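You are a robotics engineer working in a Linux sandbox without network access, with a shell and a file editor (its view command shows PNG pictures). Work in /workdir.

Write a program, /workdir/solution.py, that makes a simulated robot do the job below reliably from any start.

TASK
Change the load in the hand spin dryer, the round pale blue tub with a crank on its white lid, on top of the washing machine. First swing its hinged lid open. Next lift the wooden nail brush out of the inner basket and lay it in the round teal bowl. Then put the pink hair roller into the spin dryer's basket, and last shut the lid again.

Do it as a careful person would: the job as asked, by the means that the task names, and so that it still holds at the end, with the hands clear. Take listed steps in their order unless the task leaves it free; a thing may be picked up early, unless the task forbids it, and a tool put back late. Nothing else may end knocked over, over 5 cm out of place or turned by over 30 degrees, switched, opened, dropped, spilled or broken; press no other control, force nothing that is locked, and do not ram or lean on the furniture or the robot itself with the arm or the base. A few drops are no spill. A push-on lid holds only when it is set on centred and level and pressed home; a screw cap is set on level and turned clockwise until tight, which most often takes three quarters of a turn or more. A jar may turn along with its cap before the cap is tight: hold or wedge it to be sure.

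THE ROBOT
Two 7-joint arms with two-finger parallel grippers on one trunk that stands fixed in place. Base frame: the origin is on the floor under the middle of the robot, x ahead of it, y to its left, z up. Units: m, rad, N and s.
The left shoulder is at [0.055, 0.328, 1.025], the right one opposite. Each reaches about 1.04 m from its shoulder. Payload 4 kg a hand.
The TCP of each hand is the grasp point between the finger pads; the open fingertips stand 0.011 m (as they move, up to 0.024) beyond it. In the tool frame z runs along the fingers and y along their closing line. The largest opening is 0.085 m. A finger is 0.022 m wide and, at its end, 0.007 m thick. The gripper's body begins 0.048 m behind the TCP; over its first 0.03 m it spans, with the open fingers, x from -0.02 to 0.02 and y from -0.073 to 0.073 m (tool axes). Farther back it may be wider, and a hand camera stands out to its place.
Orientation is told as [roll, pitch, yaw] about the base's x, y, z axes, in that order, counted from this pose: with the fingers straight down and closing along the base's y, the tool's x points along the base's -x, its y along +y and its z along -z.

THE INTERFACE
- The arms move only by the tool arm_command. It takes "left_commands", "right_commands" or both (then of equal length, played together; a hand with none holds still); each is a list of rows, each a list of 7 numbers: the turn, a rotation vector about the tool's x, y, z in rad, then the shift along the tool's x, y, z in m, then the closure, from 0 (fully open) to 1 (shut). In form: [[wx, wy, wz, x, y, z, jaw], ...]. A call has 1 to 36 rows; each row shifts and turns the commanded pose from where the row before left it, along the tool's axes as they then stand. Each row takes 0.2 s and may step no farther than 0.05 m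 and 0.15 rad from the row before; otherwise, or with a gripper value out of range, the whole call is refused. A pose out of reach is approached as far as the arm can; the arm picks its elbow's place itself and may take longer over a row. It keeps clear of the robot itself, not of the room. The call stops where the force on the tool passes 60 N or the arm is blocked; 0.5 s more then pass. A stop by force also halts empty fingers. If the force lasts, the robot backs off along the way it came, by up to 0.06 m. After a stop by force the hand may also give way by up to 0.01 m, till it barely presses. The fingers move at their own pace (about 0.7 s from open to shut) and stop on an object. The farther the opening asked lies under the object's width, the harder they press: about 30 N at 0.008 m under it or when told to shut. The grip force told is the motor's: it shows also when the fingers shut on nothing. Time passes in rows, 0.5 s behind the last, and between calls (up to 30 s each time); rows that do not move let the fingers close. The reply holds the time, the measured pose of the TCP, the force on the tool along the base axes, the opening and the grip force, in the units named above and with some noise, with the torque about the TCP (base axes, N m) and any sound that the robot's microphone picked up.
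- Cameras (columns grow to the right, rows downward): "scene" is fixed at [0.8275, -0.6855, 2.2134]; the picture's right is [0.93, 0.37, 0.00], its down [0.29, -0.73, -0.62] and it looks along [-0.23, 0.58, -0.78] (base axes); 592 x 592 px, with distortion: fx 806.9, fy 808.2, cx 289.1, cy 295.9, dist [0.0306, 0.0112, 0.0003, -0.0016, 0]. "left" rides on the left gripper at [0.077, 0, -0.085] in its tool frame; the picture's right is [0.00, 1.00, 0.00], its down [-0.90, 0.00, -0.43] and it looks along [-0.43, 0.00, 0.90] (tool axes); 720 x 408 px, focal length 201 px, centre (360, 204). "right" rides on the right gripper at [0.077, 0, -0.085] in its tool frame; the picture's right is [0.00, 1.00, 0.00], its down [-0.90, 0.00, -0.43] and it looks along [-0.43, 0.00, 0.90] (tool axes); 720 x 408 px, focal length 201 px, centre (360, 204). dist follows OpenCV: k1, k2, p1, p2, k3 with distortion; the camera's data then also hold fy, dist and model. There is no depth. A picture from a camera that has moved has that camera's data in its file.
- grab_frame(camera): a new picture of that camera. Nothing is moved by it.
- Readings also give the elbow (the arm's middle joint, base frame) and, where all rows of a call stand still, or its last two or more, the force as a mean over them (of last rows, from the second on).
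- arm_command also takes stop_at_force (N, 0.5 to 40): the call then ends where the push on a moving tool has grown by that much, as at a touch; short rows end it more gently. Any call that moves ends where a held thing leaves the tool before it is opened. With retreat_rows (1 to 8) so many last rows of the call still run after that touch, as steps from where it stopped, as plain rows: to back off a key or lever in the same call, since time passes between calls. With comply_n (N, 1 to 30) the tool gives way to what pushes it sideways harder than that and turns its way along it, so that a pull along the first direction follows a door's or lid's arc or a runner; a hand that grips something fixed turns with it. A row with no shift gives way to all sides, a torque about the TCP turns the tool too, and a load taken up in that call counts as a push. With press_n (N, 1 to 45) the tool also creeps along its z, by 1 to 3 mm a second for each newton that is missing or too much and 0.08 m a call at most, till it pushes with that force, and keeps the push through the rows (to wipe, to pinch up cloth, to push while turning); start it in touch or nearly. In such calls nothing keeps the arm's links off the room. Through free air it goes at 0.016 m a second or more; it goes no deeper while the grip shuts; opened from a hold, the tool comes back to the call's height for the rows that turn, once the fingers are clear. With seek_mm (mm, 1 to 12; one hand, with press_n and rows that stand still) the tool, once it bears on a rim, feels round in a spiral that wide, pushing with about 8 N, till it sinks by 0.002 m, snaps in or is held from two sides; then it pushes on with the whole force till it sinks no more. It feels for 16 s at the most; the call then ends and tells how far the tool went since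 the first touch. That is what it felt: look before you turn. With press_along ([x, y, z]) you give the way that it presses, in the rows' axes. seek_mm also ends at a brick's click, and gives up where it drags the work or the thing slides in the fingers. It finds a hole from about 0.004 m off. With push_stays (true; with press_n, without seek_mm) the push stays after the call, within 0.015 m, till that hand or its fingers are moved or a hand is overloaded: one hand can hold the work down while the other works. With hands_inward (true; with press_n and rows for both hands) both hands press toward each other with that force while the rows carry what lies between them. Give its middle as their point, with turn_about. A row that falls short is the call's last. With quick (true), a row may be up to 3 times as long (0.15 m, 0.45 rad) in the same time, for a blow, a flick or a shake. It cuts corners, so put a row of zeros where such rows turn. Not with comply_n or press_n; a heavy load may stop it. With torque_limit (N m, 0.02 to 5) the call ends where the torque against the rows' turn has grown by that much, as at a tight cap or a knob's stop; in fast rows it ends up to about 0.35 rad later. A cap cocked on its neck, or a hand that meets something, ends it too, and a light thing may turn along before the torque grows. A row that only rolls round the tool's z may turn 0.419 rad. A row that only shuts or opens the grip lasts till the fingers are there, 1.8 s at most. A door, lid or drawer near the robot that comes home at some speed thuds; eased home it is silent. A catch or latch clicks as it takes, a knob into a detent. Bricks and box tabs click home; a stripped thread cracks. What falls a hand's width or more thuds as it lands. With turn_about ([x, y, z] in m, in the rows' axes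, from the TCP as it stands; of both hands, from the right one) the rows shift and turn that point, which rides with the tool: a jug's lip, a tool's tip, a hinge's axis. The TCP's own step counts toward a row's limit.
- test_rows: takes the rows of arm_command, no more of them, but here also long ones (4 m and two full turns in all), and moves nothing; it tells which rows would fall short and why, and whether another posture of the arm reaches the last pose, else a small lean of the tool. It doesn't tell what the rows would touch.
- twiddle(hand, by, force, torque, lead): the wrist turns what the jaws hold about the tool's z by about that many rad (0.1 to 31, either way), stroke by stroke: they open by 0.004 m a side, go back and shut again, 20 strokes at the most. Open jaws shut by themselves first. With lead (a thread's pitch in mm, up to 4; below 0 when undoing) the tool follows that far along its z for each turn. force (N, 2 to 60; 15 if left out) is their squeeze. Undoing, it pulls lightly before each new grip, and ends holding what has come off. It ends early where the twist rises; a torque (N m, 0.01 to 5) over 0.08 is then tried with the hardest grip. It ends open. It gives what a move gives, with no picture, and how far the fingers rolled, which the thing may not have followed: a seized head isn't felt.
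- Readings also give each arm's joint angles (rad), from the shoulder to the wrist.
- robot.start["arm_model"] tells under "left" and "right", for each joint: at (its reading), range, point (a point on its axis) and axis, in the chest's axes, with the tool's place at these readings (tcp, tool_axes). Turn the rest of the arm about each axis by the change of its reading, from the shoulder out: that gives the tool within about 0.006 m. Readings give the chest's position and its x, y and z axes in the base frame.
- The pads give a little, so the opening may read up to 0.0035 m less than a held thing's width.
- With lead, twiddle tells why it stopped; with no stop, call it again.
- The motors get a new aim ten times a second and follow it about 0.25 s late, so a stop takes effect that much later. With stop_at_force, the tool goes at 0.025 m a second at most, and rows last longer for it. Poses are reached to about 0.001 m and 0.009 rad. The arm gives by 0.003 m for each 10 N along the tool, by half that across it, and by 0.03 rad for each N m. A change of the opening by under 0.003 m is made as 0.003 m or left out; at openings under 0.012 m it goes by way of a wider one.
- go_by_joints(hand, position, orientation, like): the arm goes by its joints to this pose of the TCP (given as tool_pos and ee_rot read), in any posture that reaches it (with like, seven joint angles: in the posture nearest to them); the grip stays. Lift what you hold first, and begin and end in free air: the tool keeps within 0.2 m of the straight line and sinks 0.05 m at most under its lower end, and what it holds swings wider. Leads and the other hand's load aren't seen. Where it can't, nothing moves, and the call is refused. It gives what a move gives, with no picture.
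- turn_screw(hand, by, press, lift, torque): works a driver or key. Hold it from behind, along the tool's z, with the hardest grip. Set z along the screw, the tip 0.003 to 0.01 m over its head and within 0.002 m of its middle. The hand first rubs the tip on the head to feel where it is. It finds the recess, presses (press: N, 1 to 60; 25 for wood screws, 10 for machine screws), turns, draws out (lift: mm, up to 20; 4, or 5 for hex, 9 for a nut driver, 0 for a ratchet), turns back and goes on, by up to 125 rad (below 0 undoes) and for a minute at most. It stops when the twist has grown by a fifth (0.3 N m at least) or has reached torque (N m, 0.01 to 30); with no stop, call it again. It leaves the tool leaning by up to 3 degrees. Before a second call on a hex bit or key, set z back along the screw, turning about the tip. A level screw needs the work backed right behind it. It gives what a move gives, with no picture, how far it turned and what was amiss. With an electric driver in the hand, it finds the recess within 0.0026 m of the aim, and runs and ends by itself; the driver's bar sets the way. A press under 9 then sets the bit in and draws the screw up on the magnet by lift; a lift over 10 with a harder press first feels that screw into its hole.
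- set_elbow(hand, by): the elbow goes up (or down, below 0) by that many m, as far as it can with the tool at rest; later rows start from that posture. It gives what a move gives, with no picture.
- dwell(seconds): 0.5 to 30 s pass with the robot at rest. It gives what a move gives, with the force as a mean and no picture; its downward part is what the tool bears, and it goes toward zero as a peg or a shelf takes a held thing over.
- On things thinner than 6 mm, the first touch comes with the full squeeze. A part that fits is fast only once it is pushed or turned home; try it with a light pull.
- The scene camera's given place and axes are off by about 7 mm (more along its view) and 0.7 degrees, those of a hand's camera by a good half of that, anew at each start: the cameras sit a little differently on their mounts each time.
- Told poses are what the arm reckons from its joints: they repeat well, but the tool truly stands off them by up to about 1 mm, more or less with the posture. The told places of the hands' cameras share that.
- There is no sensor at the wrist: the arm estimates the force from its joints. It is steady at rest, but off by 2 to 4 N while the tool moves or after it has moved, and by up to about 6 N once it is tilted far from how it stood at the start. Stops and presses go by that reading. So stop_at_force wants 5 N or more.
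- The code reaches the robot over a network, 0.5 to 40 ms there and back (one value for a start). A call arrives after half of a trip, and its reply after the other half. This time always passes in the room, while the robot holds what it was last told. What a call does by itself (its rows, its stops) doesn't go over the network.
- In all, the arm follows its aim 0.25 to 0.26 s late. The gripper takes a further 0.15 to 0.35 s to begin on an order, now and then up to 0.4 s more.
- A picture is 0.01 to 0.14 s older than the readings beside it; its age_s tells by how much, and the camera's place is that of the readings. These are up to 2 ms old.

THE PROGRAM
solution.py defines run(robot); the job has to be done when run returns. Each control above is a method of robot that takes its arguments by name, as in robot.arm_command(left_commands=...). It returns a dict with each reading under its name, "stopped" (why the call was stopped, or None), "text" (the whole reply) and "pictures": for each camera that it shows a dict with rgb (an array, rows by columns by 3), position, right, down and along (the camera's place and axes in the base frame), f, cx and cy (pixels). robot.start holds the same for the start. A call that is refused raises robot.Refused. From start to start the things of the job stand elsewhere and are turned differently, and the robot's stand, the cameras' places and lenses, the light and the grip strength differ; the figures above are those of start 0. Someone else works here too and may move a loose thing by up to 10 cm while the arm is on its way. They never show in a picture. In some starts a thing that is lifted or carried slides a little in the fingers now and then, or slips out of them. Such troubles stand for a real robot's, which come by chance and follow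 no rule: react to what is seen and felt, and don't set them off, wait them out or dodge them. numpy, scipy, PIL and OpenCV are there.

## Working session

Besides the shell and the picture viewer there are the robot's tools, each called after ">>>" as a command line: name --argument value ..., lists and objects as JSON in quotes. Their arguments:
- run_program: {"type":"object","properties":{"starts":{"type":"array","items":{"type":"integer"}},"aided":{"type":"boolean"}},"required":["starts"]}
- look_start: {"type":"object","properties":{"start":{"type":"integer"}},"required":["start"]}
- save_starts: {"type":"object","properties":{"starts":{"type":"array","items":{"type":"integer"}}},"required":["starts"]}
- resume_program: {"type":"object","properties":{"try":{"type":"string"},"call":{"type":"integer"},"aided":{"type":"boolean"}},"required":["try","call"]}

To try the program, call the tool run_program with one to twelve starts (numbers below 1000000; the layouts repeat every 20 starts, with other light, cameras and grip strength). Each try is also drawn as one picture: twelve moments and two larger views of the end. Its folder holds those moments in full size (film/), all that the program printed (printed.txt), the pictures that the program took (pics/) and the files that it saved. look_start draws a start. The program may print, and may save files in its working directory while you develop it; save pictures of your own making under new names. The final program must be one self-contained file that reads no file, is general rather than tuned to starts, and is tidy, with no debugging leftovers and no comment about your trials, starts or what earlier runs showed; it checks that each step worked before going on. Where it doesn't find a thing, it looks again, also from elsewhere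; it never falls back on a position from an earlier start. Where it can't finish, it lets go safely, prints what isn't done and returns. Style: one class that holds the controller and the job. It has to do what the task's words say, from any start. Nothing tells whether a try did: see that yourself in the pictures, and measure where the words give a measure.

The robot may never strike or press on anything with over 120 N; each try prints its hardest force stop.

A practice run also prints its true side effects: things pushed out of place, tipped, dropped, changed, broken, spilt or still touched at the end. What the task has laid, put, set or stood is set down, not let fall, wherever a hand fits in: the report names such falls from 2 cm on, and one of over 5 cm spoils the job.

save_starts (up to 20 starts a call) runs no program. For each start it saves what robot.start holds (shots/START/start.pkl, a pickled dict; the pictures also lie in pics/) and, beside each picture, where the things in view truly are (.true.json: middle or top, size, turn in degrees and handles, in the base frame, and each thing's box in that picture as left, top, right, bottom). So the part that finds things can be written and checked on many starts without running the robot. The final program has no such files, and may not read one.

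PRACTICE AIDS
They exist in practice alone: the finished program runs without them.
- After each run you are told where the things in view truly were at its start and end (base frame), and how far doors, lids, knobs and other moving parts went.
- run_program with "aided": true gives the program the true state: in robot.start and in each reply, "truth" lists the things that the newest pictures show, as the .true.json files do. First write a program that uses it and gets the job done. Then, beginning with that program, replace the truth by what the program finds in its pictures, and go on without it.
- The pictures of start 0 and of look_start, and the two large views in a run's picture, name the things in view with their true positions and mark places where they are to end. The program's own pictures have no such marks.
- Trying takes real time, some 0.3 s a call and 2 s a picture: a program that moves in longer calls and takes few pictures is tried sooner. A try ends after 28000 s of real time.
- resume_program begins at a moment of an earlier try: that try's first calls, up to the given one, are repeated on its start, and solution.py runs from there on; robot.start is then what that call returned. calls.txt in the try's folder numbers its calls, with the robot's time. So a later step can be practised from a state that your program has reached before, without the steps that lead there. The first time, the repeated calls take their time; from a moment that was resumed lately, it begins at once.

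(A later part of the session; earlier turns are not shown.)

```bash
cd /workdir; cat dev/p_motion.py
```

```text
class SpinDryerJob:
    """Controller and job. A pose is (position, axes); a step that fails raises RuntimeError."""

    def __init__(self, robot):
        self.robot = robot
        self.reading = robot.start
        self.shoulders = {hand: np.add(robot.start["chest position"], model["point"][1])
                          for hand, model in robot.start["arm_model"].items()}
        self.hand = "left"
        self.opening = FULL_OPENING
        self.mount_error = np.zeros(6)
        self.scene_error = np.zeros(3)
        self.dryer = None
        self.bowl = None
        self.clutter = None
        self.loads = {}
        self.held = None
        self.picked_at = None
        self.last_aim = None
        self.slipped = False
        self.slid = False

    # ---------------------------------------------------------------- the arm

    def pose_of(self, hand):
        axes = Rotation.from_euler("xyz", self.reading[hand + "_ee_rot"]).as_matrix()
        return np.array(self.reading[hand + "_tool_pos"]), axes @ FINGERS_DOWN

    @property
    def pose(self):
        return self.pose_of(self.hand)

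    @property
    def width(self):
        return self.reading[self.hand + "_grip_width"]

    @property
    def shoulder(self):
        return self.shoulders[self.hand]

    @property
    def worktop(self):
        return WORKTOP_HEIGHT if self.dryer is None else self.dryer[2]

    def play(self, steps, **options):
        """Send rows at the present opening; tells whether they ran to their end."""
        closure = float(np.clip(1 - self.opening / FULL_OPENING, 0, 1))
        rows = [[*map(float, step), closure] for step in steps]
        for first in range(0, len(rows), 36):
            command = {self.hand + "_commands": rows[first:first + 36]}
            self.reading = self.robot.arm_command(**command, **options)
            if self.held is not None and not self.holds():
                self.slipped = True
                raise RuntimeError(f"the {self.held[0]} slipped out of the fingers")
            if self.reading["stopped"]:
                return False
        return True

    def holds(self):
        return self.width > 0.015 and self.reading[self.hand + "_gripper_force"] > 4

    def set_jaws(self, opening):
        self.opening = min(opening, FULL_OPENING)
        self.play(np.zeros((1, 6)))

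    def path(self, waypoints, step):
        """Close-set poses from the present one through the waypoints, all within reach."""
        places, axes = [[part] for part in self.pose]
        for place, aim in waypoints:
            swing = Rotation.from_matrix(aim @ axes[-1].T).as_rotvec()
            count = int(max(length(place - places[-1]) / step, length(swing) / 0.1)) + 1
            parts = np.arange(1, count + 1) / count
            places += list(places[-1] + parts[:, None] * (place - places[-1]))
            axes += list(turn(swing, parts) @ axes[-1])
        places = np.array(places[1:])
        return places, self.leaned_into_reach(places, np.array(axes[1:]))

    def move(self, waypoints, step=0.025, **options):
        """Go straight through the waypoints; tells whether nothing stopped the hand."""
        place, axes = self.pose
        steps = []
        for next_place, next_axes in zip(*self.path(waypoints, step)):
            swing = Rotation.from_matrix(axes.T @ next_axes).as_rotvec()
            swing *= 0.145 / max(length(swing), 0.145)
            steps.append([*swing, *(next_place - place) @ axes])
            place, axes = next_place, axes @ turn(swing, 1.0)
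        return self.play(steps, **options)

    def shift(self, by, **options):
        place, axes = self.pose
        return self.move([(place + by, axes)], **options)

    def travel(self, place, axes, within=0.01):
        """Go to a pose through free air, by the lowest way that keeps clear of everything."""
        self.mind_posture(place, axes)
        here, now = self.pose
        ways = [[(place, axes)]]
        for back, height in itertools.product((0, 0.1, 0.2), (0, 0.14, 0.19, 0.23, 0.27, 0.32)):
            level = max(self.worktop + height, min(here[2], place[2]))
            over = [np.array([*p[:2], max(p[2], level)]) for p in (here, place)]
            middle = (over[0] + over[1]) / 2 - back * AHEAD
            half_turned = Rotation.from_matrix([now, axes]).mean().as_matrix()
            ways.append([(over[0], now), (middle, half_turned), (over[1], axes), (place, axes)])
        ends = np.array([here, place])
        at_ends = self.clearance(ends, self.leaned_into_reach(ends, np.array([now, axes])))

        def shortfall(way):
            places, turned = self.path(way, 0.012)
            wanted = np.min(at_ends - 0.004 + 0.3 * length((places[:, None] - ends)[..., :2]), 1)
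            tight = np.minimum(wanted, 0.03) - self.clearance(places, turned)
            return max(0, tight.max(), WRIST_NEAR - self.wrist_distance(places, turned).min())

        way = min(ways, key=shortfall)
        if shortfall(way) > 0.02:
            raise RuntimeError("there is no clear way for the hand")
        if not self.move(way) or length(self.pose[0] - place) > within:
            raise RuntimeError("the hand did not get where it was sent")

    def mind_posture(self, place, axes):
        """Get the arm into a posture that suits a pose about to be taken.

        Rows that lead past a straight wrist wind its joints up to their stops, so the wrist is
        bent over to the other side by the joints, high up in free air.
        """
        joints, bend = np.array(self.reading[self.hand + "_joint angles"]), self.wrist_bend(place, axes)
        wound_up = abs(joints[:5:2]).max() > (110 if self.held is None else 150) * DEG
        if abs(bend) > 20 * DEG and (joints[5] * bend < 0 or wound_up):
            self.travel(*self.raised_pose(0), within=0.15)
            self.take_posture(0.9 if bend > 0 else -0.5)
        sideways = np.cross(UP, self.arm_to_wrist(*self.pose))
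        if abs((self.reading[self.hand + "_elbow"] - self.shoulder) @ sideways) > 0.12 * length(sideways):
            with contextlib.suppress(self.robot.Refused):
                self.reading = self.robot.set_elbow(hand=self.hand, by=0.3)

    def raised_pose(self, bend):
        """The pose with the upper arm nearly upright, the forearm level and the wrist bent."""
        heading = -35 * DEG * np.sign(self.shoulder[1])
        wrist = self.shoulder + turn(UP, heading) @ (UPPER_ARM * turn(ACROSS, 0.2) @ UP + FOREARM * AHEAD)
        axes = attitude(heading, np.pi / 2 - bend)
        return wrist + HAND_LENGTH * axes[:, 2], axes

    def resting_pose(self):
        side = np.sign(self.shoulder[1])
        return self.shoulder + [0.42, -0.1 * side, 0.2], attitude(-10 * DEG * side, 35 * DEG)

    def take_posture(self, bend):
        """Go by the joints to a raised pose, with none of them wound up."""
        place, axes = self.raised_pose(bend)
        orientation = Rotation.from_matrix(axes @ FINGERS_DOWN).as_euler("xyz")
        plain = [35 * DEG * float(np.sign(self.shoulder[1])), 0.2, 0, np.pi / 2 - 0.2, 0, bend, 0]
        for posture in ({"like": plain}, {}):
            with contextlib.suppress(self.robot.Refused):
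                self.reading = self.robot.go_by_joints(hand=self.hand, position=place.tolist(),
                                                       orientation=orientation.tolist(), **posture)
                return
        self.move([(place, axes)])

    # ------------------------------------------------------ reach and clearance

    def arm_to_wrist(self, places, axes):
        return places - HAND_LENGTH * axes[..., 2] - self.shoulder

    def wrist_distance(self, places, axes):
        return length(self.arm_to_wrist(places, axes))

    def wrist_bend(self, places, axes):
        """How far the hand hangs below the line of the forearm, with the elbow up."""
        arm = self.arm_to_wrist(places, axes)
        span, level = length(arm), length(arm[..., :2])
        fold = np.arccos(np.clip((span ** 2 + FOREARM ** 2 - UPPER_ARM ** 2) / (2 * span * FOREARM), -1, 1))
        outward = np.sum(arm[..., :2] * axes[..., :2, 2], -1) / level
        return np.arctan2(arm[..., 2], level) - fold - np.arctan2(axes[..., 2, 2], outward)

    def strain(self, places, axes):
        """Cost of working downward with a nearly straight wrist."""
        return 3 * np.maximum(40 * DEG - self.wrist_bend(places, axes), 0)

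    def leaned_into_reach(self, places, axes):
        """The axes, tipped toward the shoulder as little as the arm's length demands."""
        span = length(places - self.shoulder)
        outward = (places - self.shoulder) / span[..., None]
        allowed = (span ** 2 + HAND_LENGTH ** 2 - WRIST_FAR ** 2) / (2 * span * HAND_LENGTH)
        actual = np.sum(outward * axes[..., 2], -1)
        excess = np.arccos(np.clip(actual, -1, 1)) - np.arccos(np.clip(allowed, -1, 1))
        about = np.cross(axes[..., 2], outward)
        return turn(about, np.maximum(excess, 0) / (length(about) + 1e-9)) @ axes

    def reachable(self, places, axes):
        distance = self.wrist_distance(places, axes)
        return (distance > WRIST_NEAR + 0.02) & (distance < WRIST_FAR + 1e-6)

    def free_space(self, points, without=None):
        """Distance of points from everything known to stand about, but for one load.

        Floors count as a little lower than they are, since the fingertips have to go close to them.
        """
        from_idle = points - self.pose_of("right" if self.hand == "left" else "left")[0]
        gaps = [points[..., 2] - self.worktop + 0.01,
                distance_to_block(length(from_idle[..., :2]) - 0.09, -0.02 - from_idle[..., 2])]
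        if self.dryer is not None:
            gaps.append(distance_to_vessel(points, self.dryer[:3], TUB_PROFILE))
            hinge, axes = lid_frame(self.dryer)
            out, along, above = np.moveaxis((points - hinge) @ axes, -1, 0)
            radius = np.hypot(out - HINGE_BACK, along)
            thick = np.maximum(-above, above - TAB_TOP)
            gaps.append(distance_to_block(radius - LID_RADIUS, thick))
            gaps.append(distance_to_block(np.maximum(TAB_ROOT - out, out - TAB_END),
                                          abs(along) - TAB_WIDTH / 2, thick))
            gaps.append(distance_to_block(radius - 0.075, abs(above - 0.035) - 0.03))
            # Behind the dryer's middle only the room that the lid sweeps counts as free.
            swept = np.minimum(hinge[2] + TAB_END - points[..., 2], LID_RADIUS + 0.03 - abs(along))
            gaps.append(distance_to_block(self.dryer[0] + 0.02 - points[..., 0], swept))
        if self.bowl is not None:
            gaps.append(distance_to_vessel(points, self.bowl, BOWL_PROFILE))
        if self.clutter is not None:
            above = points[..., 2] - self.worktop - CLUTTER_HEIGHT
            beside = np.zeros(above.shape)
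            beside[above < 0.05] = self.clutter.query(points[above < 0.05][:, :2])[0] - 0.004
            gaps.append(distance_to_block(beside, above))
        for kind, (place, axes) in self.loads.items():
            if kind != without:
                beyond = abs((points - place) @ axes) - SIZE[kind] / 2
                gaps.append(distance_to_block(*np.moveaxis(beyond, -1, 0)))
        return np.min(gaps, 0)

    def held_balls(self):
        """The load in the hand as balls in the tool frame."""
        if self.held is None:
            return np.zeros((0, 4))
        kind, place, axes = self.held
        reach, radius = SIZE[kind][0] / 2 - 0.008, SIZE[kind][1] / 2 + 0.005
        return np.array([(*place + t * axes[:, 0], radius) for t in np.linspace(-reach, reach, 7)])

    def clearance(self, places, axes, opening=None, without=None):
        """Least gap of the hand at each pose; with an opening given, of the bare hand."""
        if opening is None:
            balls = np.vstack([hand_balls(self.width), self.held_balls()])
        else:
            balls = hand_balls(opening)
        points = places[:, None] + balls[:, :3] @ axes.transpose(0, 2, 1)
        return (self.free_space(points, without) - balls[:, 3]).min(1)

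    def descent_clearance(self, places, axes, opening, kind):
        """Least gap on the way straight down to each pose, or -1 where it is out of reach."""
        gaps = np.where(self.reachable(places, axes), 1.0, -1.0)
        for height in (0, 0.015, 0.04, 0.08, 0.13):
            live = gaps > -SQUEEZE
            if live.any():
                raised = places[live] + height * UP
                leaned = self.leaned_into_reach(raised, axes[live])
                gaps[live] = np.minimum(gaps[live], self.clearance(raised, leaned, opening, kind))
        return gaps

    def floor_under(self, place):
        if length(place[:2] - self.dryer[:2]) < BASKET_RADIUS:
            return self.worktop + BASKET_FLOOR
        if self.bowl is not None and length(place[:2] - self.bowl[:2]) < BOWL_RADIUS - 0.01:
            return self.worktop + BOWL_FLOOR
        return self.worktop

    def look_at(self, target, distance, tilt, heading):
        """Picture of a point from the free pose nearest to the wished one; no tilt is straight down."""
        farther, steeper, aside = combinations(np.arange(0, 0.17, 0.04), np.arange(-40, 41, 8) * DEG,
                                               np.arange(-60, 61, 15) * DEG)
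        sight = attitude(heading + aside, tilt + steeper)[..., 2]
        axes = attitude(heading + aside, tilt + steeper + CAMERA_SQUINT)
        places = target - (distance + farther)[:, None] * sight - axes @ CAMERA_AT
        return self.snap_from_best(places, axes, 4 * farther + abs(steeper) + 0.5 * abs(aside))

    def look_down_on(self, target, height, earlier=()):
        """Picture of the patch about a point, unhidden and from another side than the earlier views."""
        steps = np.arange(-0.2, 0.21, 0.04)
        x, y, higher, lean, aside = combinations(steps, steps, (0, 0.08), np.arange(5, 66, 10) * DEG,
                                                 np.arange(-60, 61, 30) * DEG)
        eyes, heading = target + np.column_stack([x, y, height + higher]), bearing(target - self.shoulder)
        axes = attitude(heading + aside, lean)
        places = eyes - axes @ CAMERA_AT
        best_sight = attitude(heading + aside, lean - CAMERA_SQUINT + 10 * DEG)[..., 2]
        cost = 4 * length((target - eyes) / length(target - eyes)[:, None] - best_sight) ** 2
        cost += 2 * np.hypot(x, y) + 4 * higher + 0.3 * abs(aside)
        cost += self.strain(places, axes) + 20 * ~self.reachable(places, axes)
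        cost += sum(40 * np.maximum(0.11 - length((eyes - view["eye"])[:, :2]), 0) for view in earlier)
        few, patch = np.argsort(cost)[:900], target + 0.03 * ring(6)
        lines = patch + np.linspace(0.05, 0.9, 30)[:, None, None, None] * (eyes[few, None] - patch)
        hidden = (self.free_space(lines).min(0) < 0.002).mean(1)
        return self.snap_from_best(places[few], axes[few], cost[few] + 4 * hidden)

    def snap_from_best(self, places, axes, cost):
        if self.held is None and self.opening < FULL_OPENING:
            self.set_jaws(FULL_OPENING)
        cramped = 200 * np.maximum(0.035 - self.clearance(places, axes), 0)
        best = np.argmin(cost + cramped + 20 * ~self.reachable(places, axes))
        self.travel(places[best], axes[best], within=0.1)
        return self.snap()
```

```bash
cd /workdir; awk '/Done: lay/,/Giving up/' runs/021_start69/log.txt | sed -E 's/\|q.*\|//' | cut -c1-230 | head -90
```

```text
Done: lay the nail brush in the bowl.
#61 114.7 find_load/travel n16 p[0.475 0.226 1.226] lean35 F[ 1. -3. -0.] w0.0851 g0.1  D[0.807 0.175 0.845] 94.5 N[0.594 -0.092 0.864] R[0.595 0.178 0.877] B[0.596 -0.093 0.875] 
#63 118.0 find_load/look_down_on/travel n11 p[0.549 0.19  0.978] lean15 F[-1.  0.  0.] w0.0851 g0.1  D[0.807 0.175 0.845] 94.5 N[0.594 -0.092 0.864] R[0.595 0.178 0.877] B[0.596 -0.093 0.875] 
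#65 121.4 find_load/look_down_on/travel n12 p[0.518 0.101 0.968] lean45 F[-0. -0. -1.] w0.0851 g0.0  D[0.807 0.175 0.845] 94.5 N[0.594 -0.092 0.864] R[0.595 0.178 0.877] B[0.596 -0.093 0.875] 
  ~ fit_load find_load (array([0.5952, 0.1763, 0.8826]), array([0.03, 0.03, 1.  ]), np.float64(0.0), np.float64(0.52))
  = find_load ('hair roller', 'err', array([ 0.2, -1.7,  2. ]), array([0., 0., 1.]), array([0., 0., 1.]))
  = plan_grasp ((array([-0.0009,  0.0036,  0.0091]), array([ 0.12, -0.45, -0.88])), np.float64(0.055999999999999994), 'gap', array([0.0286]))
#67 124.5 pick_up/set_jaws n1 p[0.519 0.101 0.968] lean45 F[ 1. -0.  0.] w0.0559 g0.1  D[0.807 0.175 0.845] 94.5 N[0.594 -0.092 0.864] R[0.595 0.178 0.877] B[0.596 -0.093 0.875] 
#68 130.3 pick_up/descend/travel n25 p[0.594 0.18  0.958] lean28 F[-1. -1.  0.] w0.0559 g0.2  D[0.807 0.175 0.845] 94.5 N[0.594 -0.092 0.864] R[0.595 0.178 0.877] B[0.596 -0.093 0.875] 
  ~ drift pick_up/descend/load_moved (array([0., 0.]), array([0.98, 0.98], dtype=float32))
#70 132.7 pick_up/descend n6 p[0.594 0.18  0.927] lean28 F[-0. -0.  0.] w0.0559 g0.0  D[0.807 0.175 0.845] 94.5 N[0.594 -0.092 0.864] R[0.595 0.178 0.877] B[0.596 -0.093 0.875] 
  ~ drift pick_up/descend/load_moved (array([0., 0.]), array([0.99, 0.99], dtype=float32))
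#72 135.3 pick_up/descend n8 p[0.594 0.18  0.888] lean28 F[ 2. -0. -1.] w0.0559 g0.0  D[0.807 0.175 0.845] 94.5 N[0.594 -0.092 0.864] R[0.595 0.178 0.877] B[0.596 -0.093 0.875] 
  ~ drift pick_up/descend/load_moved (array([0., 0.]), array([0.92, 0.92], dtype=float32))
#74 137.2 pick_up/set_jaws n1 p[0.594 0.18  0.889] lean28 F[ 1. -1. -0.] w0.0277 g18.3  D[0.807 0.175 0.845] 94.5 N[0.594 -0.092 0.864] R[0.595 0.178 0.877] B[0.596 -0.093 0.875] 
#75 139.2 pick_up/rise/shift n7 p[0.595 0.181 0.972] lean28 F[-1. -1. -2.] w0.0277 g18.5  D[0.807 0.175 0.845] 94.5 N[0.594 -0.092 0.864] R[0.595 0.179 0.959]t3 B[0.596 -0.093 0.875] 
#76 141.4 set_down/descend/travel/mind_posture raise_elbow p[0.595 0.181 0.972] lean28 F[-0. -1. -0.] w0.0277 g18.9  D[0.807 0.175 0.845] 94.5 N[0.594 -0.092 0.864] R[0.595 0.179 0.957]t6 B[0.596 -0.093 0.875] 
#77 145.9 set_down/descend/travel n25 p[0.719 0.171 1.088] lean28 F[-0. -2. -1.] w0.0179 g0.0  D[0.807 0.175 0.845] 94.5 N[0.594 -0.092 0.864] R[0.602 0.011 0.86]t90 B[0.596 -0.093 0.875] STOP stopped in row 20 (left hand): the he
Trying again: the hair roller slipped out of the fingers.
#78 147.2 recover/let_go/set_jaws n1 p[0.719 0.171 1.088] lean28 F[-1. -1. -1.] w0.0319 g0.0  D[0.807 0.175 0.845] 94.5 N[0.594 -0.092 0.864] R[0.588 0.009 0.859]t90 B[0.596 -0.093 0.875] 
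#79 148.9 find_load/look_down_on/set_jaws n1 p[0.719 0.171 1.088] lean28 F[-1. -1. -1.] w0.0851 g0.1  D[0.807 0.175 0.845] 94.5 N[0.594 -0.092 0.864] R[0.588 0.009 0.859]t90 B[0.596 -0.093 0.875] 
#80 150.2 find_load/look_down_on/travel n3 p[0.668 0.183 1.102] lean15 F[ 1. -1. -1.] w0.0851 g0.0  D[0.807 0.175 0.845] 94.5 N[0.594 -0.092 0.864] R[0.588 0.009 0.859]t90 B[0.596 -0.093 0.875] 
#82 152.2 find_load/look_down_on/travel n5 p[0.749 0.263 1.102] lean15 F[ 1. -1.  0.] w0.0851 g0.1  D[0.807 0.175 0.845] 94.5 N[0.594 -0.092 0.864] R[0.588 0.009 0.859]t90 B[0.596 -0.093 0.875] 
#85 156.8 find_load/look_down_on/travel n18 p[0.55  0.044 0.98 ] lean15 F[-1.  0. -0.] w0.0851 g0.1  D[0.807 0.175 0.845] 94.5 N[0.594 -0.092 0.864] R[0.588 0.009 0.859]t90 B[0.596 -0.093 0.875] 
#87 160.1 find_load/look_down_on/travel n12 p[ 0.475 -0.028  0.967] lean45 F[ 1. -1.  0.] w0.0851 g0.0  D[0.807 0.175 0.845] 94.5 N[0.594 -0.092 0.864] R[0.588 0.009 0.859]t90 B[0.596 -0.093 0.875] 
  ~ fit_load find_load (array([0.5885, 0.0096, 0.859 ]), array([0.43, 0.9 , 0.03]), np.float64(1.0), np.float64(0.7))
  = find_load ('hair roller', 'err', array([0.5, 0.6, 3. ]), array([0.43, 0.9 , 0.  ]), array([-0.91,  0.41,  0.  ]))
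  = plan_grasp ((array([0.0036, 0.0076, 0.0143]), array([-0.09, -0.19, -0.98])), np.float64(0.055999999999999994), 'gap', array([0.0143]))
#89 165.3 pick_up/set_jaws n1 p[ 0.474 -0.029  0.967] lean45 F[-1. -1. -0.] w0.0562 g0.0  D[0.807 0.175 0.845] 94.5 N[0.594 -0.092 0.864] R[0.588 0.009 0.859]t90 B[0.596 -0.093 0.875] 
#90 171.1 pick_up/descend/travel n26 p[0.593 0.018 0.947] lean12 F[-0.  0. -1.] w0.0562 g0.1  D[0.807 0.175 0.845] 94.5 N[0.594 -0.092 0.864] R[0.588 0.009 0.859]t90 B[0.596 -0.093 0.875] 
  ~ drift pick_up/descend/load_moved (array([0., 0.]), array([0.81, 0.81], dtype=float32))
#92 173.8 pick_up/descend n7 p[0.592 0.017 0.915] lean12 F[ 1. -1. -1.] w0.0562 g0.0  D[0.807 0.175 0.845] 94.5 N[0.594 -0.092 0.864] R[0.588 0.009 0.859]t90 B[0.596 -0.093 0.875] 
  ~ drift pick_up/descend/load_moved (array([0., 0.]), array([0.79, 0.79], dtype=float32))
#94 176.4 pick_up/descend n8 p[0.592 0.016 0.876] lean12 F[ 0. -0.  1.] w0.0562 g0.1  D[0.807 0.175 0.845] 94.5 N[0.594 -0.092 0.864] R[0.588 0.009 0.859]t90 B[0.596 -0.093 0.875] 
  ~ drift pick_up/descend/load_moved (array([0., 0.]), array([0.77, 0.77], dtype=float32))
#96 178.1 pick_up/set_jaws n1 p[0.592 0.016 0.876] lean12 F[ 0. -0.  1.] w0.0319 g20.8  D[0.807 0.175 0.845] 94.5 N[0.594 -0.092 0.864] R[0.588 0.009 0.859]t90 B[0.596 -0.093 0.875] 
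#97 180.4 pick_up/rise/shift n8 p[0.591 0.016 0.972] lean12 F[-0.  0. -2.] w0.0182 g0.0  D[0.807 0.175 0.845] 94.5 N[0.594 -0.093 0.864] R[0.556 0.12 0.866]t99 B[0.596 -0.095 0.875] STOP stopped in row 8 (left hand): the held thin
Trying again: the hair roller slipped out of the fingers.
#98 181.5 recover/let_go/set_jaws n1 p[0.591 0.016 0.972] lean12 F[-0.  0. -2.] w0.0323 g0.0  D[0.807 0.175 0.845] 94.5 N[0.594 -0.093 0.864] R[0.421 0.081 0.014]t97 B[0.596 -0.095 0.875]  heard=thud
#99 183.0 find_load/look_down_on/set_jaws n1 p[0.591 0.016 0.972] lean12 F[-1.  0. -2.] w0.0851 g0.1  D[0.807 0.175 0.845] 94.5 N[0.594 -0.093 0.864] R[0.418 0.08 0.009]t90 B[0.596 -0.095 0.875] 
#100 186.6 find_load/look_down_on/travel n15 p[0.546 0.043 0.98 ] lean15 F[ 0. -0. -1.] w0.0851 g0.0  D[0.807 0.175 0.845] 94.5 N[0.594 -0.093 0.864] R[0.418 0.08 0.009]t90 B[0.596 -0.095 0.875] 
#102 189.9 find_load/look_down_on/travel n12 p[ 0.476 -0.02   0.968] lean45 F[ 3. -1.  1.] w0.0851 g0.0  D[0.807 0.175 0.845] 94.5 N[0.594 -0.093 0.864] R[0.418 0.08 0.009]t90 B[0.596 -0.095 0.875] 
#105 193.6 find_load/travel n15 p[0.476 0.227 1.225] lean35 F[-0. -1. -1.] w0.0851 g0.1  D[0.807 0.175 0.845] 94.5 N[0.594 -0.093 0.864] R[0.418 0.08 0.009]t90 B[0.596 -0.095 0.875] 
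#107 196.9 find_load/look_down_on/travel n11 p[0.416 0.194 0.979] lean15 F[0. 0. 1.] w0.0851 g0.0  D[0.807 0.175 0.845] 94.5 N[0.594 -0.093 0.864] R[0.418 0.08 0.009]t90 B[0.596 -0.095 0.875] 
#109 200.4 find_load/look_down_on/travel n12 p[0.389 0.099 0.968] lean45 F[ 0. -2.  0.] w0.0851 g0.0  D[0.807 0.175 0.845] 94.5 N[0.594 -0.093 0.864] R[0.418 0.08 0.009]t90 B[0.596 -0.095 0.875] 
#112 202.9 find_load/look_down_on/travel/mind_posture raise_elbow p[0.389 0.1   0.968] lean45 F[ 0. -0. -0.] w0.0851 g0.1  D[0.807 0.175 0.845] 94.5 N[0.594 -0.093 0.864] R[0.418 0.08 0.009]t90 B[0.596 -0.095 0.875] 
#113 206.2 find_load/look_down_on/travel n13 p[0.528 0.348 1.126] lean15 F[ 0. -0. -1.] w0.0851 g0.1  D[0.807 0.175 0.845] 94.5 N[0.594 -0.093 0.864] R[0.418 0.08 0.009]t90 B[0.596 -0.095 0.875] 
#115 208.6 find_load/look_down_on/travel n7 p[0.482 0.278 0.979] lean15 F[-1. -0. -1.] w0.0851 g0.1  D[0.807 0.175 0.845] 94.5 N[0.594 -0.093 0.864] R[0.418 0.08 0.009]t90 B[0.596 -0.095 0.875] 
#117 212.1 find_load/look_down_on/travel n12 p[0.458 0.198 0.967] lean45 F[2. 0. 0.] w0.0851 g0.1  D[0.807 0.175 0.845] 94.5 N[0.594 -0.093 0.864] R[0.418 0.08 0.009]t90 B[0.596 -0.095 0.875] 
#119 214.2 find_load/look_down_on/travel/mind_posture raise_elbow p[0.458 0.198 0.968] lean45 F[-1. -1. -0.] w0.0851 g0.0  D[0.807 0.175 0.845] 94.5 N[0.594 -0.093 0.864] R[0.418 0.08 0.009]t90 B[0.596 -0.095 0.875] 
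#120 217.8 find_load/look_down_on/travel n15 p[0.532 0.12  1.125] lean15 F[-0.  0. -2.] w0.0851 g0.2  D[0.807 0.175 0.845] 94.5 N[0.594 -0.093 0.864] R[0.418 0.08 0.009]t90 B[0.596 -0.095 0.875] 
#122 220.9 find_load/look_down_on/travel n7 p[0.489 0.119 0.98 ] lean15 F[-1. -1. -1.] w0.0851 g0.0  D[0.807 0.175 0.845] 94.5 N[0.594 -0.093 0.864] R[0.418 0.08 0.009]t90 B[0.596 -0.095 0.875] 
#124 224.3 find_load/look_down_on/travel n12 p[0.535 0.21  0.968] lean45 F[ 1. -1. -1.] w0.0851 g0.0  D[0.807 0.175 0.845] 94.5 N[0.594 -0.093 0.864] R[0.418 0.08 0.009]t90 B[0.596 -0.095 0.875] 
#126 228.0 find_load/look_down_on/travel n14 p[ 0.474 -0.088  1.116] lean25 F[ 0. -0. -0.] w0.0851 g0.0  D[0.807 0.175 0.845] 94.5 N[0.594 -0.093 0.864] R[0.418 0.08 0.009]t90 B[0.596 -0.095 0.875] 
#128 230.3 find_load/look_down_on/travel n7 p[ 0.441 -0.018  0.98 ] lean15 F[-1. -0. -0.] w0.0851 g0.1  D[0.807 0.175 0.845] 94.5 N[0.594 -0.093 0.864] R[0.418 0.08 0.009]t90 B[0.596 -0.095 0.875] 
#130 233.7 find_load/look_down_on/travel n12 p[ 0.364 -0.092  0.967] lean45 F[-1. -1. -1.] w0.0851 g0.1  D[0.807 0.175 0.845] 94.5 N[0.594 -0.093 0.864] R[0.418 0.08 0.009]t90 B[0.596 -0.095 0.875] 
#132 239.9 find_load/look_down_on/travel n23 p[0.668 0.349 1.124] lean15 F[ 0. -1. -2.] w0.0851 g0.0  D[0.807 0.175 0.845] 94.5 N[0.594 -0.093 0.864] R[0.418 0.08 0.009]t90 B[0.596 -0.095 0.875] 
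#134 243.8 find_load/look_down_on/travel n15 p[0.523 0.021 1.114] lean45 F[-0. -1. -0.] w0.0851 g0.0  D[0.807 0.175 0.845] 94.5 N[0.594 -0.093 0.864] R[0.418 0.08 0.009]t90 B[0.596 -0.095 0.875] 
#136 246.9 find_load/look_down_on/travel n10 p[0.443 0.07  0.98 ] lean15 F[ 0. -0.  0.] w0.0851 g0.1  D[0.807 0.175 0.845] 94.5 N[0.594 -0.093 0.864] R[0.418 0.08 0.009]t90 B[0.596 -0.095 0.875] 
#138 250.2 find_load/look_down_on/travel n12 p[0.486 0.155 0.968] lean45 F[-2. -1. -1.] w0.0851 g0.0  D[0.807 0.175 0.845] 94.5 N[0.594 -0.093 0.864] R[0.418 0.08 0.009]t90 B[0.596 -0.095 0.875] 
#140 253.9 find_load/look_down_on/travel n14 p[ 0.653 -0.091  1.117] lean25 F[-2.  0. -2.] w0.0851 g0.1  D[0.807 0.175 0.845] 94.5 N[0.594 -0.093 0.864] R[0.418 0.08 0.009]t90 B[0.596 -0.095 0.875] 
#142 257.4 find_load/look_down_on/travel n9 p[0.547 0.044 0.979] lean15 F[-1. -1.  0.] w0.0851 g0.0  D[0.807 0.175 0.845] 94.5 N[0.594 -0.093 0.864] R[0.418 0.08 0.009]t90 B[0.596 -0.095 0.875] 
#144 260.6 find_load/look_down_on/travel n12 p[ 0.476 -0.022  0.968] lean45 F[ 1.  1. -0.] w0.0851 g0.1  D[0.807 0.175 0.845] 94.5 N[0.594 -0.093 0.864] R[0.418 0.08 0.009]t90 B[0.596 -0.095 0.875] 
#147 264.4 find_load/travel n15 p[0.474 0.229 1.224] lean35 F[ 0. -3. -1.] w0.0851 g0.1  D[0.807 0.175 0.845] 94.5 N[0.594 -0.093 0.864] R[0.418 0.08 0.009]t90 B[0.596 -0.095 0.875] 
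#149 267.1 find_load/look_down_on/travel/mind_posture raise_elbow p[0.474 0.229 1.224] lean35 F[ 0. -2.  0.] w0.0851 g0.0  D[0.807 0.175 0.845] 94.5 N[0.594 -0.093 0.864] R[0.418 0.08 0.009]t90 B[0.596 -0.095 0.875] 
#150 270.1 find_load/look_down_on/travel n11 p[0.414 0.194 0.979] lean15 F[ 0. -2.  1.] w0.0851 g0.1  D[0.807 0.175 0.845] 94.5 N[0.594 -0.093 0.864] R[0.418 0.08 0.009]t90 B[0.596 -0.095 0.875] 
#152 273.6 find_load/look_down_on/travel n12 p[0.388 0.101 0.968] lean45 F[ 0. -1.  0.] w0.0851 g0.1  D[0.807 0.175 0.845] 94.5 N[0.594 -0.093 0.864] R[0.418 0.08 0.009]t90 B[0.596 -0.095 0.875] 
#155 277.3 find_load/look_down_on/travel n13 p[0.528 0.348 1.124] lean15 F[-1. -1. -1.] w0.0851 g0.1  D[0.807 0.175 0.845] 94.5 N[0.594 -0.093 0.864] R[0.418 0.08 0.009]t90 B[0.596 -0.095 0.875] 
#157 279.8 find_load/look_down_on/travel n7 p[0.481 0.28  0.98 ] lean15 F[-0. -1. -0.] w0.0851 g0.1  D[0.807 0.175 0.845] 94.5 N[0.594 -0.093 0.864] R[0.418 0.08 0.009]t90 B[0.596 -0.095 0.875] 
#159 283.1 find_load/look_down_on/travel n12 p[0.458 0.198 0.967] lean45 F[-0. -0. -0.] w0.0851 g0.1  D[0.807 0.175 0.845] 94.5 N[0.594 -0.093 0.864] R[0.418 0.08 0.009]t90 B[0.596 -0.095 0.875] 
#161 285.5 find_load/look_down_on/travel/mind_posture raise_elbow p[0.458 0.198 0.967] lean45 F[ 1. -1.  0.] w0.0851 g0.1  D[0.807 0.175 0.845] 94.5 N[0.594 -0.093 0.864] R[0.418 0.08 0.009]t90 B[0.596 -0.095 0.875] 
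#162 289.1 find_load/look_down_on/travel n15 p[0.532 0.121 1.125] lean15 F[-0. -1. -2.] w0.0851 g0.1  D[0.807 0.175 0.845] 94.5 N[0.594 -0.093 0.864] R[0.418 0.08 0.009]t90 B[0.596 -0.095 0.875] 
#164 291.5 find_load/look_down_on/travel n7 p[0.486 0.119 0.98 ] lean15 F[-0. -1. -0.] w0.0851 g0.1  D[0.807 0.175 0.845] 94.5 N[0.594 -0.093 0.864] R[0.418 0.08 0.009]t90 B[0.596 -0.095 0.875] 
#166 294.8 find_load/look_down_on/travel n12 p[0.534 0.21  0.968] lean45 F[-0. -1. -0.] w0.0851 g0.0  D[0.807 0.175 0.845] 94.5 N[0.594 -0.093 0.864] R[0.418 0.08 0.009]t90 B[0.596 -0.095 0.875] 
#168 298.5 find_load/look_down_on/travel n14 p[ 0.476 -0.086  1.117] lean25 F[-0. -0. -1.] w0.0851 g0.0  D[0.807 0.175 0.845] 94.5 N[0.594 -0.093 0.864] R[0.418 0.08 0.009]t90 B[0.596 -0.095 0.875] 
#170 301.0 find_load/look_down_on/travel n7 p[ 0.44  -0.017  0.98 ] lean15 F[-1. -0.  0.] w0.0851 g0.0  D[0.807 0.175 0.845] 94.5 N[0.594 -0.093 0.864] R[0.418 0.08 0.009]t90 B[0.596 -0.095 0.875] 
#172 304.4 find_load/look_down_on/travel n12 p[ 0.365 -0.089  0.968] lean45 F[ 1. -2. -1.] w0.0851 g0.1  D[0.807 0.175 0.845] 94.5 N[0.594 -0.093 0.864] R[0.418 0.08 0.009]t90 B[0.596 -0.095 0.875] 
#174 310.0 find_load/look_down_on/travel n23 p[0.666 0.349 1.126] lean15 F[-0.  0. -1.] w0.0851 g0.0  D[0.807 0.175 0.845] 94.5 N[0.594 -0.093 0.864] R[0.418 0.08 0.009]t90 B[0.596 -0.095 0.875] 
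#176 313.9 find_load/look_down_on/travel n15 p[0.525 0.022 1.111] lean45 F[-0. -1.  0.] w0.0851 g0.0  D[0.807 0.175 0.845] 94.5 N[0.594 -0.093 0.864] R[0.418 0.08 0.009]t90 B[0.596 -0.095 0.875] 
#178 316.8 find_load/look_down_on/travel n10 p[0.443 0.069 0.98 ] lean15 F[ 1. -0.  0.] w0.0851 g0.0  D[0.807 0.175 0.845] 94.5 N[0.594 -0.093 0.864] R[0.418 0.08 0.009]t90 B[0.596 -0.095 0.875] 
#180 320.1 find_load/look_down_on/travel n12 p[0.487 0.156 0.969] lean45 F[-1. -2. -1.] w0.0851 g0.0  D[0.807 0.175 0.845] 94.5 N[0.594 -0.093 0.864] R[0.418 0.08 0.009]t90 B[0.596 -0.095 0.875] 
#182 324.6 find_load/look_down_on/travel n14 p[ 0.652 -0.09   1.118] lean25 F[ 0. -0. -2.] w0.0851 g0.0  D[0.807 0.175 0.845] 94.5 N[0.594 -0.093 0.864] R[0.418 0.08 0.009]t90 B[0.596 -0.095 0.875] 
Giving up: the hair roller is nowhere to be seen. Not done: put the hair roller into the basket, shut the lid.
```

```bash
cd /workdir; awk '/Done: lay/,/Done: put/' runs/021_start85/log.txt | sed -E 's/\|q.*\|//' | sed -E 's/ N\[[^]]*\]//' | cut -c1-330 | head -32; echo; tail -12 runs/021_start87/log.txt | sed -E 's/ D\[.*//' | cut -c1-260
```

```text
Done: lay the nail brush in the bowl.
#62 119.3 find_load/look_down_on/travel n14 p[0.597 0.129 0.984] lean15 F[1. 1. 0.] w0.0848 g0.0  D[0.774 0.244 0.85 ] 94.1 R[0.645 0.08 0.882] B[0.574 -0.033 0.881] 
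#64 122.1 find_load/look_down_on/travel n5 p[0.622 0.022 0.994] lean5 F[-0.  1.  0.] w0.0848 g0.0  D[0.774 0.244 0.85 ] 94.1 R[0.645 0.08 0.882] B[0.574 -0.033 0.881] 
  ~ fit_load find_load (array([0.6449, 0.0784, 0.885 ]), array([ 0.03, -0.02,  1.  ]), np.float64(0.0), np.float64(0.58))
  = find_load ('hair roller', 'err', array([-0.1, -1.6,  0.6]), array([ 0., -0.,  1.]), array([0., 0., 1.]))
  = plan_grasp ((array([-0.003 , -0.0012,  0.0093]), array([ 0.38,  0.15, -0.91])), np.float64(0.055999999999999994), 'gap', array([0.0147]))
#66 125.9 pick_up/set_jaws n1 p[0.622 0.021 0.994] lean5 F[0. 1. 0.] w0.056 g0.0  D[0.774 0.244 0.85 ] 94.1 R[0.645 0.08 0.882] B[0.574 -0.033 0.881] 
#67 128.5 pick_up/descend/travel n9 p[0.642 0.077 0.962] lean24 F[-1.  0.  0.] w0.056 g0.0  D[0.774 0.244 0.85 ] 94.1 R[0.645 0.08 0.882] B[0.574 -0.033 0.881] 
  ~ drift pick_up/descend/load_moved (array([0., 0.]), array([0.95, 0.95], dtype=float32))
#69 130.9 pick_up/descend n7 p[0.642 0.078 0.932] lean24 F[-0.  0. -0.] w0.056 g0.1  D[0.774 0.244 0.85 ] 94.1 R[0.645 0.08 0.882] B[0.574 -0.033 0.881] 
  ~ drift pick_up/descend/load_moved (array([0., 0.]), array([0.97, 0.97], dtype=float32))
#71 133.1 pick_up/descend n8 p[0.642 0.078 0.915] lean24 F[-1.  1.  1.] w0.056 g0.3  D[0.774 0.244 0.85 ] 94.1 R[0.645 0.08 0.882] B[0.574 -0.033 0.881] STOP stopped in row 6 (left hand): the force on the tool changed by as much as was asked; the commanded pose now lies on the row's line, as far along as the tool got
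Trying again: the hand was stopped on its way down to the hair roller.
#72 134.2 recover/let_go/set_jaws n1 p[0.642 0.078 0.915] lean24 F[-1.  1.  0.] w0.07 g0.1  D[0.774 0.244 0.85 ] 94.1 R[0.645 0.08 0.882] B[0.574 -0.033 0.881] 
#73 135.9 recover/let_go/rise/shift n6 p[0.642 0.078 0.976] lean24 F[0. 1. 1.] w0.07 g0.0  D[0.774 0.244 0.85 ] 94.1 R[0.645 0.08 0.882] B[0.574 -0.033 0.881] 
#74 137.4 find_load/look_down_on/set_jaws n1 p[0.642 0.078 0.976] lean24 F[0. 2. 1.] w0.0848 g0.1  D[0.774 0.244 0.85 ] 94.1 R[0.645 0.08 0.882] B[0.574 -0.033 0.881] 
#75 139.9 find_load/look_down_on/travel n9 p[0.597 0.099 0.99 ] lean15 F[ 0.  1. -1.] w0.0848 g0.0  D[0.774 0.244 0.85 ] 94.1 R[0.645 0.08 0.882] B[0.574 -0.033 0.881] 
#77 143.2 find_load/look_down_on/travel n12 p[0.532 0.004 0.972] lean45 F[-0.  1.  1.] w0.0848 g0.1  D[0.774 0.244 0.85 ] 94.1 R[0.645 0.08 0.882] B[0.574 -0.033 0.881] 
  ~ fit_load find_load (array([0.6449, 0.0791, 0.8862]), array([ 0.03, -0.01,  1.  ]), np.float64(-0.0), np.float64(0.55))
  = find_load ('hair roller', 'err', array([-0.1, -0.9,  0.6]), array([ 0., -0.,  1.]), array([0., 0., 1.]))
  = plan_grasp ((array([-0.003 , -0.0012,  0.0093]), array([ 0.38,  0.15, -0.91])), np.float64(0.055999999999999994), 'gap', array([0.0151]))
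#79 146.7 pick_up/set_jaws n1 p[0.532 0.004 0.972] lean45 F[-1.  1.  1.] w0.056 g0.2  D[0.774 0.244 0.85 ] 94.1 R[0.645 0.08 0.882] B[0.574 -0.033 0.881] 
#80 148.5 pick_up/descend/travel n6 p[0.642 0.077 0.962] lean24 F[0. 2. 0.] w0.056 g0.2  D[0.774 0.244 0.85 ] 94.1 R[0.645 0.08 0.882] B[0.574 -0.033 0.881] 
  ~ drift pick_up/descend/load_moved (array([0., 0.]), array([0.96, 0.96], dtype=float32))
#82 150.9 pick_up/descend n7 p[0.641 0.078 0.931] lean24 F[ 0. -0.  0.] w0.056 g0.0  D[0.774 0.244 0.85 ] 94.1 R[0.645 0.08 0.882] B[0.574 -0.033 0.881] 
  ~ drift pick_up/descend/load_moved (array([0., 0.]), array([0.99, 0.99], dtype=float32))
#84 153.6 pick_up/descend n8 p[0.642 0.078 0.892] lean24 F[-0.  1. -0.] w0.056 g0.1  D[0.774 0.244 0.85 ] 94.1 R[0.645 0.08 0.882] B[0.574 -0.033 0.881] 
  ~ drift pick_up/descend/load_moved (array([0., 0.]), array([0.88, 0.88], dtype=float32))
#86 155.4 pick_up/set_jaws n1 p[0.642 0.078 0.892] lean24 F[0. 1. 0.] w0.0316 g31.8  D[0.774 0.244 0.85 ] 94.1 R[0.645 0.08 0.883] B[0.574 -0.033 0.881] 
#87 157.4 pick_up/rise/shift n7 p[0.642 0.079 0.976] lean24 F[-0.  1. -1.] w0.0316 g31.6  D[0.774 0.244 0.85 ] 94.1 R[0.646 0.081 0.967] B[0.574 -0.033 0.881] 
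#88 163.1 set_down/descend/travel n25 p[0.789 0.243 1.094] lean21 F[-0.  1.  0.] w0.0316 g31.8  D[0.774 0.244 0.85 ] 94.1 R[0.794 0.243 1.085]t3 B[0.574 -0.033 0.881] 
  ~ drift set_down/descend/dryer_moved (array([0., 0.]), array([0.44, 0.44]))

#124 252.8 shut_lid n3 p[0.563 0.286 1.1  ] lean35 F[-1. -3. -2.] w0.0715 g0.1 |q[ 0.4  0.1  0.3  1.8  0.1  0.7 -0.2] e[0.09 0.32 1.44]|
#125 253.9 shut_lid/find_dryer/look_at/set_jaws n1 p[0.563 0.286 1.1  ] lean35 F[-1. -2. -1.] w0.0852 g0.0 |q[ 0.4  0.1  0.3  1.8  0.1  0.7 -0.2] e[0.09 0.32 1.44]|
#126 256.3 shut_lid/find_dryer/look_at/travel n5 p[0.668 0.289 1.16 ] lean40 F[-1. -3. -3.] w0.0852 g0.0 |q[ 0.3  0.2  0.3  1.5  0.   0.7 -0.1] e[0.16 0.3  1.43]|
#128 259.6 shut_lid/find_dryer/look_at/travel n9 p[0.545 0.24  1.052] lean76 F[-2. -2. -2.] w0.0852 g0.2 |q[ 1.7  1.   1.5  2.2  0.9  0.2 -2. ] e[ 0.02 -0.03  1.24]|
  ~ fit_dryer shut_lid/find_dryer (array([ 0.7383,  0.2916,  0.8449,  0.0332, -0.0022]), np.float64(0.59))
  ~ fit_dryer shut_lid/find_dryer (array([ 0.7384,  0.2916,  0.8449,  0.0274, -0.0044]), np.float64(0.59))
  = find_dryer ('err', array([ 1.4,  1. , -0.1,  0. , -0.3]))
Done: shut the lid.
#130 262.3 withdraw/travel/mind_posture raise_elbow p[0.545 0.24  1.051] lean76 F[-2. -2. -2.] w0.0852 g0.0 |q[ 1.7  1.   1.5  2.2  1.   0.2 -2.2] e[ 0.02 -0.02  1.25]|
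#131 263.8 withdraw/travel n11 p[0.546 0.24  1.051] lean76 F[-1. -1. -2.] w0.0852 g0.0 |q[ 1.7  1.   1.5  2.2  1.   0.2 -2.2] e[ 0.02 -0.02  1.25]|
The hand is not back at rest: the hand did not get where it was sent.
cpu 26.465672645999998
```

```bash
cd /workdir; grep -E '^#(128|130|131) ' runs/021_start87/log.txt | sed -E 's/ D\[.*B\[[^]]*\]//' | cut -c1-700; head -24 runs/021_start87/log.txt | sed -E 's/ D\[.*//' | cut -c1-220; tail -5 runs/021_start87/calls.txt | cut -c1-500
```

```text
#128 259.6 shut_lid/find_dryer/look_at/travel n9 p[0.545 0.24  1.052] lean76 F[-2. -2. -2.] w0.0852 g0.2 |q[ 1.7  1.   1.5  2.2  0.9  0.2 -2. ] e[ 0.02 -0.03  1.24]| 
#130 262.3 withdraw/travel/mind_posture raise_elbow p[0.545 0.24  1.051] lean76 F[-2. -2. -2.] w0.0852 g0.0 |q[ 1.7  1.   1.5  2.2  1.   0.2 -2.2] e[ 0.02 -0.02  1.25]| 
#131 263.8 withdraw/travel n11 p[0.546 0.24  1.051] lean76 F[-1. -1. -2.] w0.0852 g0.0 |q[ 1.7  1.   1.5  2.2  1.   0.2 -2.2] e[ 0.02 -0.02  1.25]| 
#1 8.1 take_posture  p[ 0.548 -0.01   1.196] lean39 F[-2. -4. -2.] w0.0852 g0.0 |q[ 0.6  0.2  0.   1.4 -0.   0.9  0. ] e[0.13 0.28 1.44]|
#2 10.9 calibrate_camera/travel n11 p[0.644 0.229 1.223] lean35 F[-1. -2. -2.] w0.0852 g0.1 |q[ 0.3  0.2  0.2  1.2 -0.1  1.1  0.1] e[0.16 0.3  1.43]|
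#4 12.6 calibrate_camera n5 p[0.664 0.224 1.222] lean46 F[-2. -1. -3.] w0.0852 g0.1 |q[ 0.7  0.3  0.4  1.3  0.4  0.9 -0.8] e[0.15 0.27 1.43]|
#6 15.1 calibrate_camera n9 p[0.672 0.231 1.223] lean46 F[-0. -2. -4.] w0.0852 g0.1 |q[-0.2  0.3 -0.2  1.3 -0.4  0.9  0.8] e[0.17 0.36 1.43]|
  = calibrate_camera [ 2.67  6.16  5.4  -0.37 -0.27  0.43]
#8 18.0 open_lid/find_dryer/look_at/travel n7 p[0.67  0.291 1.166] lean40 F[-0. -0. -0.] w0.0852 g0.0 |q[ 0.1  0.2  0.1  1.4  0.1  0.8 -0.1] e[0.16 0.32 1.43]|
#10 22.5 open_lid/find_dryer/look_at/travel/mind_posture/travel n19 p[ 0.645 -0.076  1.438] lean90 F[-2. -1. -4.] w0.0852 g0.1 |q[ 0.6  0.2 -0.1  1.3  0.3  0.  -0.3] e[0.14 0.29 1.44]|
#11 24.7 open_lid/find_dryer/look_at/travel/mind_posture/take_posture  p[ 0.613 -0.056  1.586] lean118 F[-1.  0. -2.] w0.0852 g0.1 |q[ 0.6  0.2  0.   1.4  0.  -0.5 -0. ] e[0.13 0.28 1.44]|
#12 30.7 open_lid/find_dryer/look_at/travel n27 p[0.546 0.336 1.056] lean76 F[-1.  1. -5.] w0.0852 g0.0 |q[-0.2  0.4  0.5  2.4  1.3 -1.4 -0.5] e[0.22 0.37 1.41]|
  ~ fit_dryer open_lid/find_dryer (array([ 0.7401,  0.2924,  0.8464,  0.0561, -0.0055]), np.float64(0.54))
  ~ fit_dryer open_lid/find_dryer (array([ 0.7401,  0.2924,  0.8464,  0.0561, -0.0055]), np.float64(0.54))
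  = find_dryer ('err', array([ 0.9,  0.7,  1.4,  0.3, -0.3]))
#14 34.2 open_lid/set_jaws n1 p[0.546 0.336 1.056] lean76 F[-1.  1. -4.] w0.0 g21.1 |q[-0.2  0.4  0.5  2.4  1.3 -1.4 -0.5] e[0.21 0.37 1.41]|
#15 40.9 open_lid/travel n24 p[0.556 0.252 1.005] lean75 F[-1. -2. -4.] w0.0 g20.8 |q[ 0.3  0.7 -0.6  2.2 -1.3 -1.6  0.4] e[0.31 0.26 1.36]|
  ~ drift open_lid/dryer_moved (array([0., 0.]), array([0.57, 0.57]))
#17 43.8 open_lid n10 p[0.59  0.273 1.006] lean75 F[-3. -2. -3.] w0.0 g21.5 |q[ 0.2  0.7 -0.6  2.2 -1.2 -1.5  0.5] e[0.31 0.28 1.36]|
#18 51.0 open_lid n33 p[0.785 0.297 1.25 ] lean103 F[-2. -1. -4.] w0.0 g15.8 |q[-0.2  0.6 -0.5  1.8 -0.2 -1.1  0.4] e[0.27 0.39 1.38]|
#19 54.4 open_lid n7 p[0.85  0.298 1.257] lean105 F[-2. -0. -4.] w0.0 g16.6 |q[-0.2  0.7 -0.5  1.6 -0.2 -1.   0.5] e[0.32 0.39 1.35]|
#20 56.1 open_lid n6 p[0.715 0.291 1.221] lean105 F[-2. -1. -3.] w0.0 g21.0 |q[-0.2  0.5 -0.5  2.1 -0.2 -1.3  0.4] e[0.26 0.39 1.39]|
#21 57.6 open_lid/find_dryer/look_at/set_jaws n1 p[0.715 0.29  1.221] lean105 F[-2. -1. -4.] w0.0852 g0.1 |q[-0.2  0.5 -0.5  2.1 -0.2 -1.3  0.4] e[0.26 0.39 1.39]|
#22 58.7 open_lid/find_dryer/look_at/travel n2 p[0.676 0.289 1.206] lean96 F[-1. -1. -4.] w0.0852 g0.1 |q[-0.3  0.4 -0.6  2.2 -0.3 -1.1  0.4] e[0.2  0.38 1.42]|
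#24 60.9 open_lid/find_dryer/look_at/travel n7 p[0.634 0.285 1.112] lean60 F[-1. -2. -2.] w0.0852 g0.0 |q[-0.1  0.1 -0.4  2.  -1.3 -0.3  1.2] e[0.12 0.34 1.44]|
  ~ fit_dryer open_lid/find_dryer (array([0.7398, 0.294 , 0.8483, 0.0412, 1.6633]), np.float64(0.57))
  ~ fit_dryer open_lid/find_dryer (array([ 0.9757,  0.3696,  0.8331, -0.1937, -0.0195]), np.float64(0.2))
127 256.3 s grab_frame
128 259.6 s arm_command
129 259.6 s grab_frame
130 262.3 s set_elbow
131 263.8 s arm_command
```

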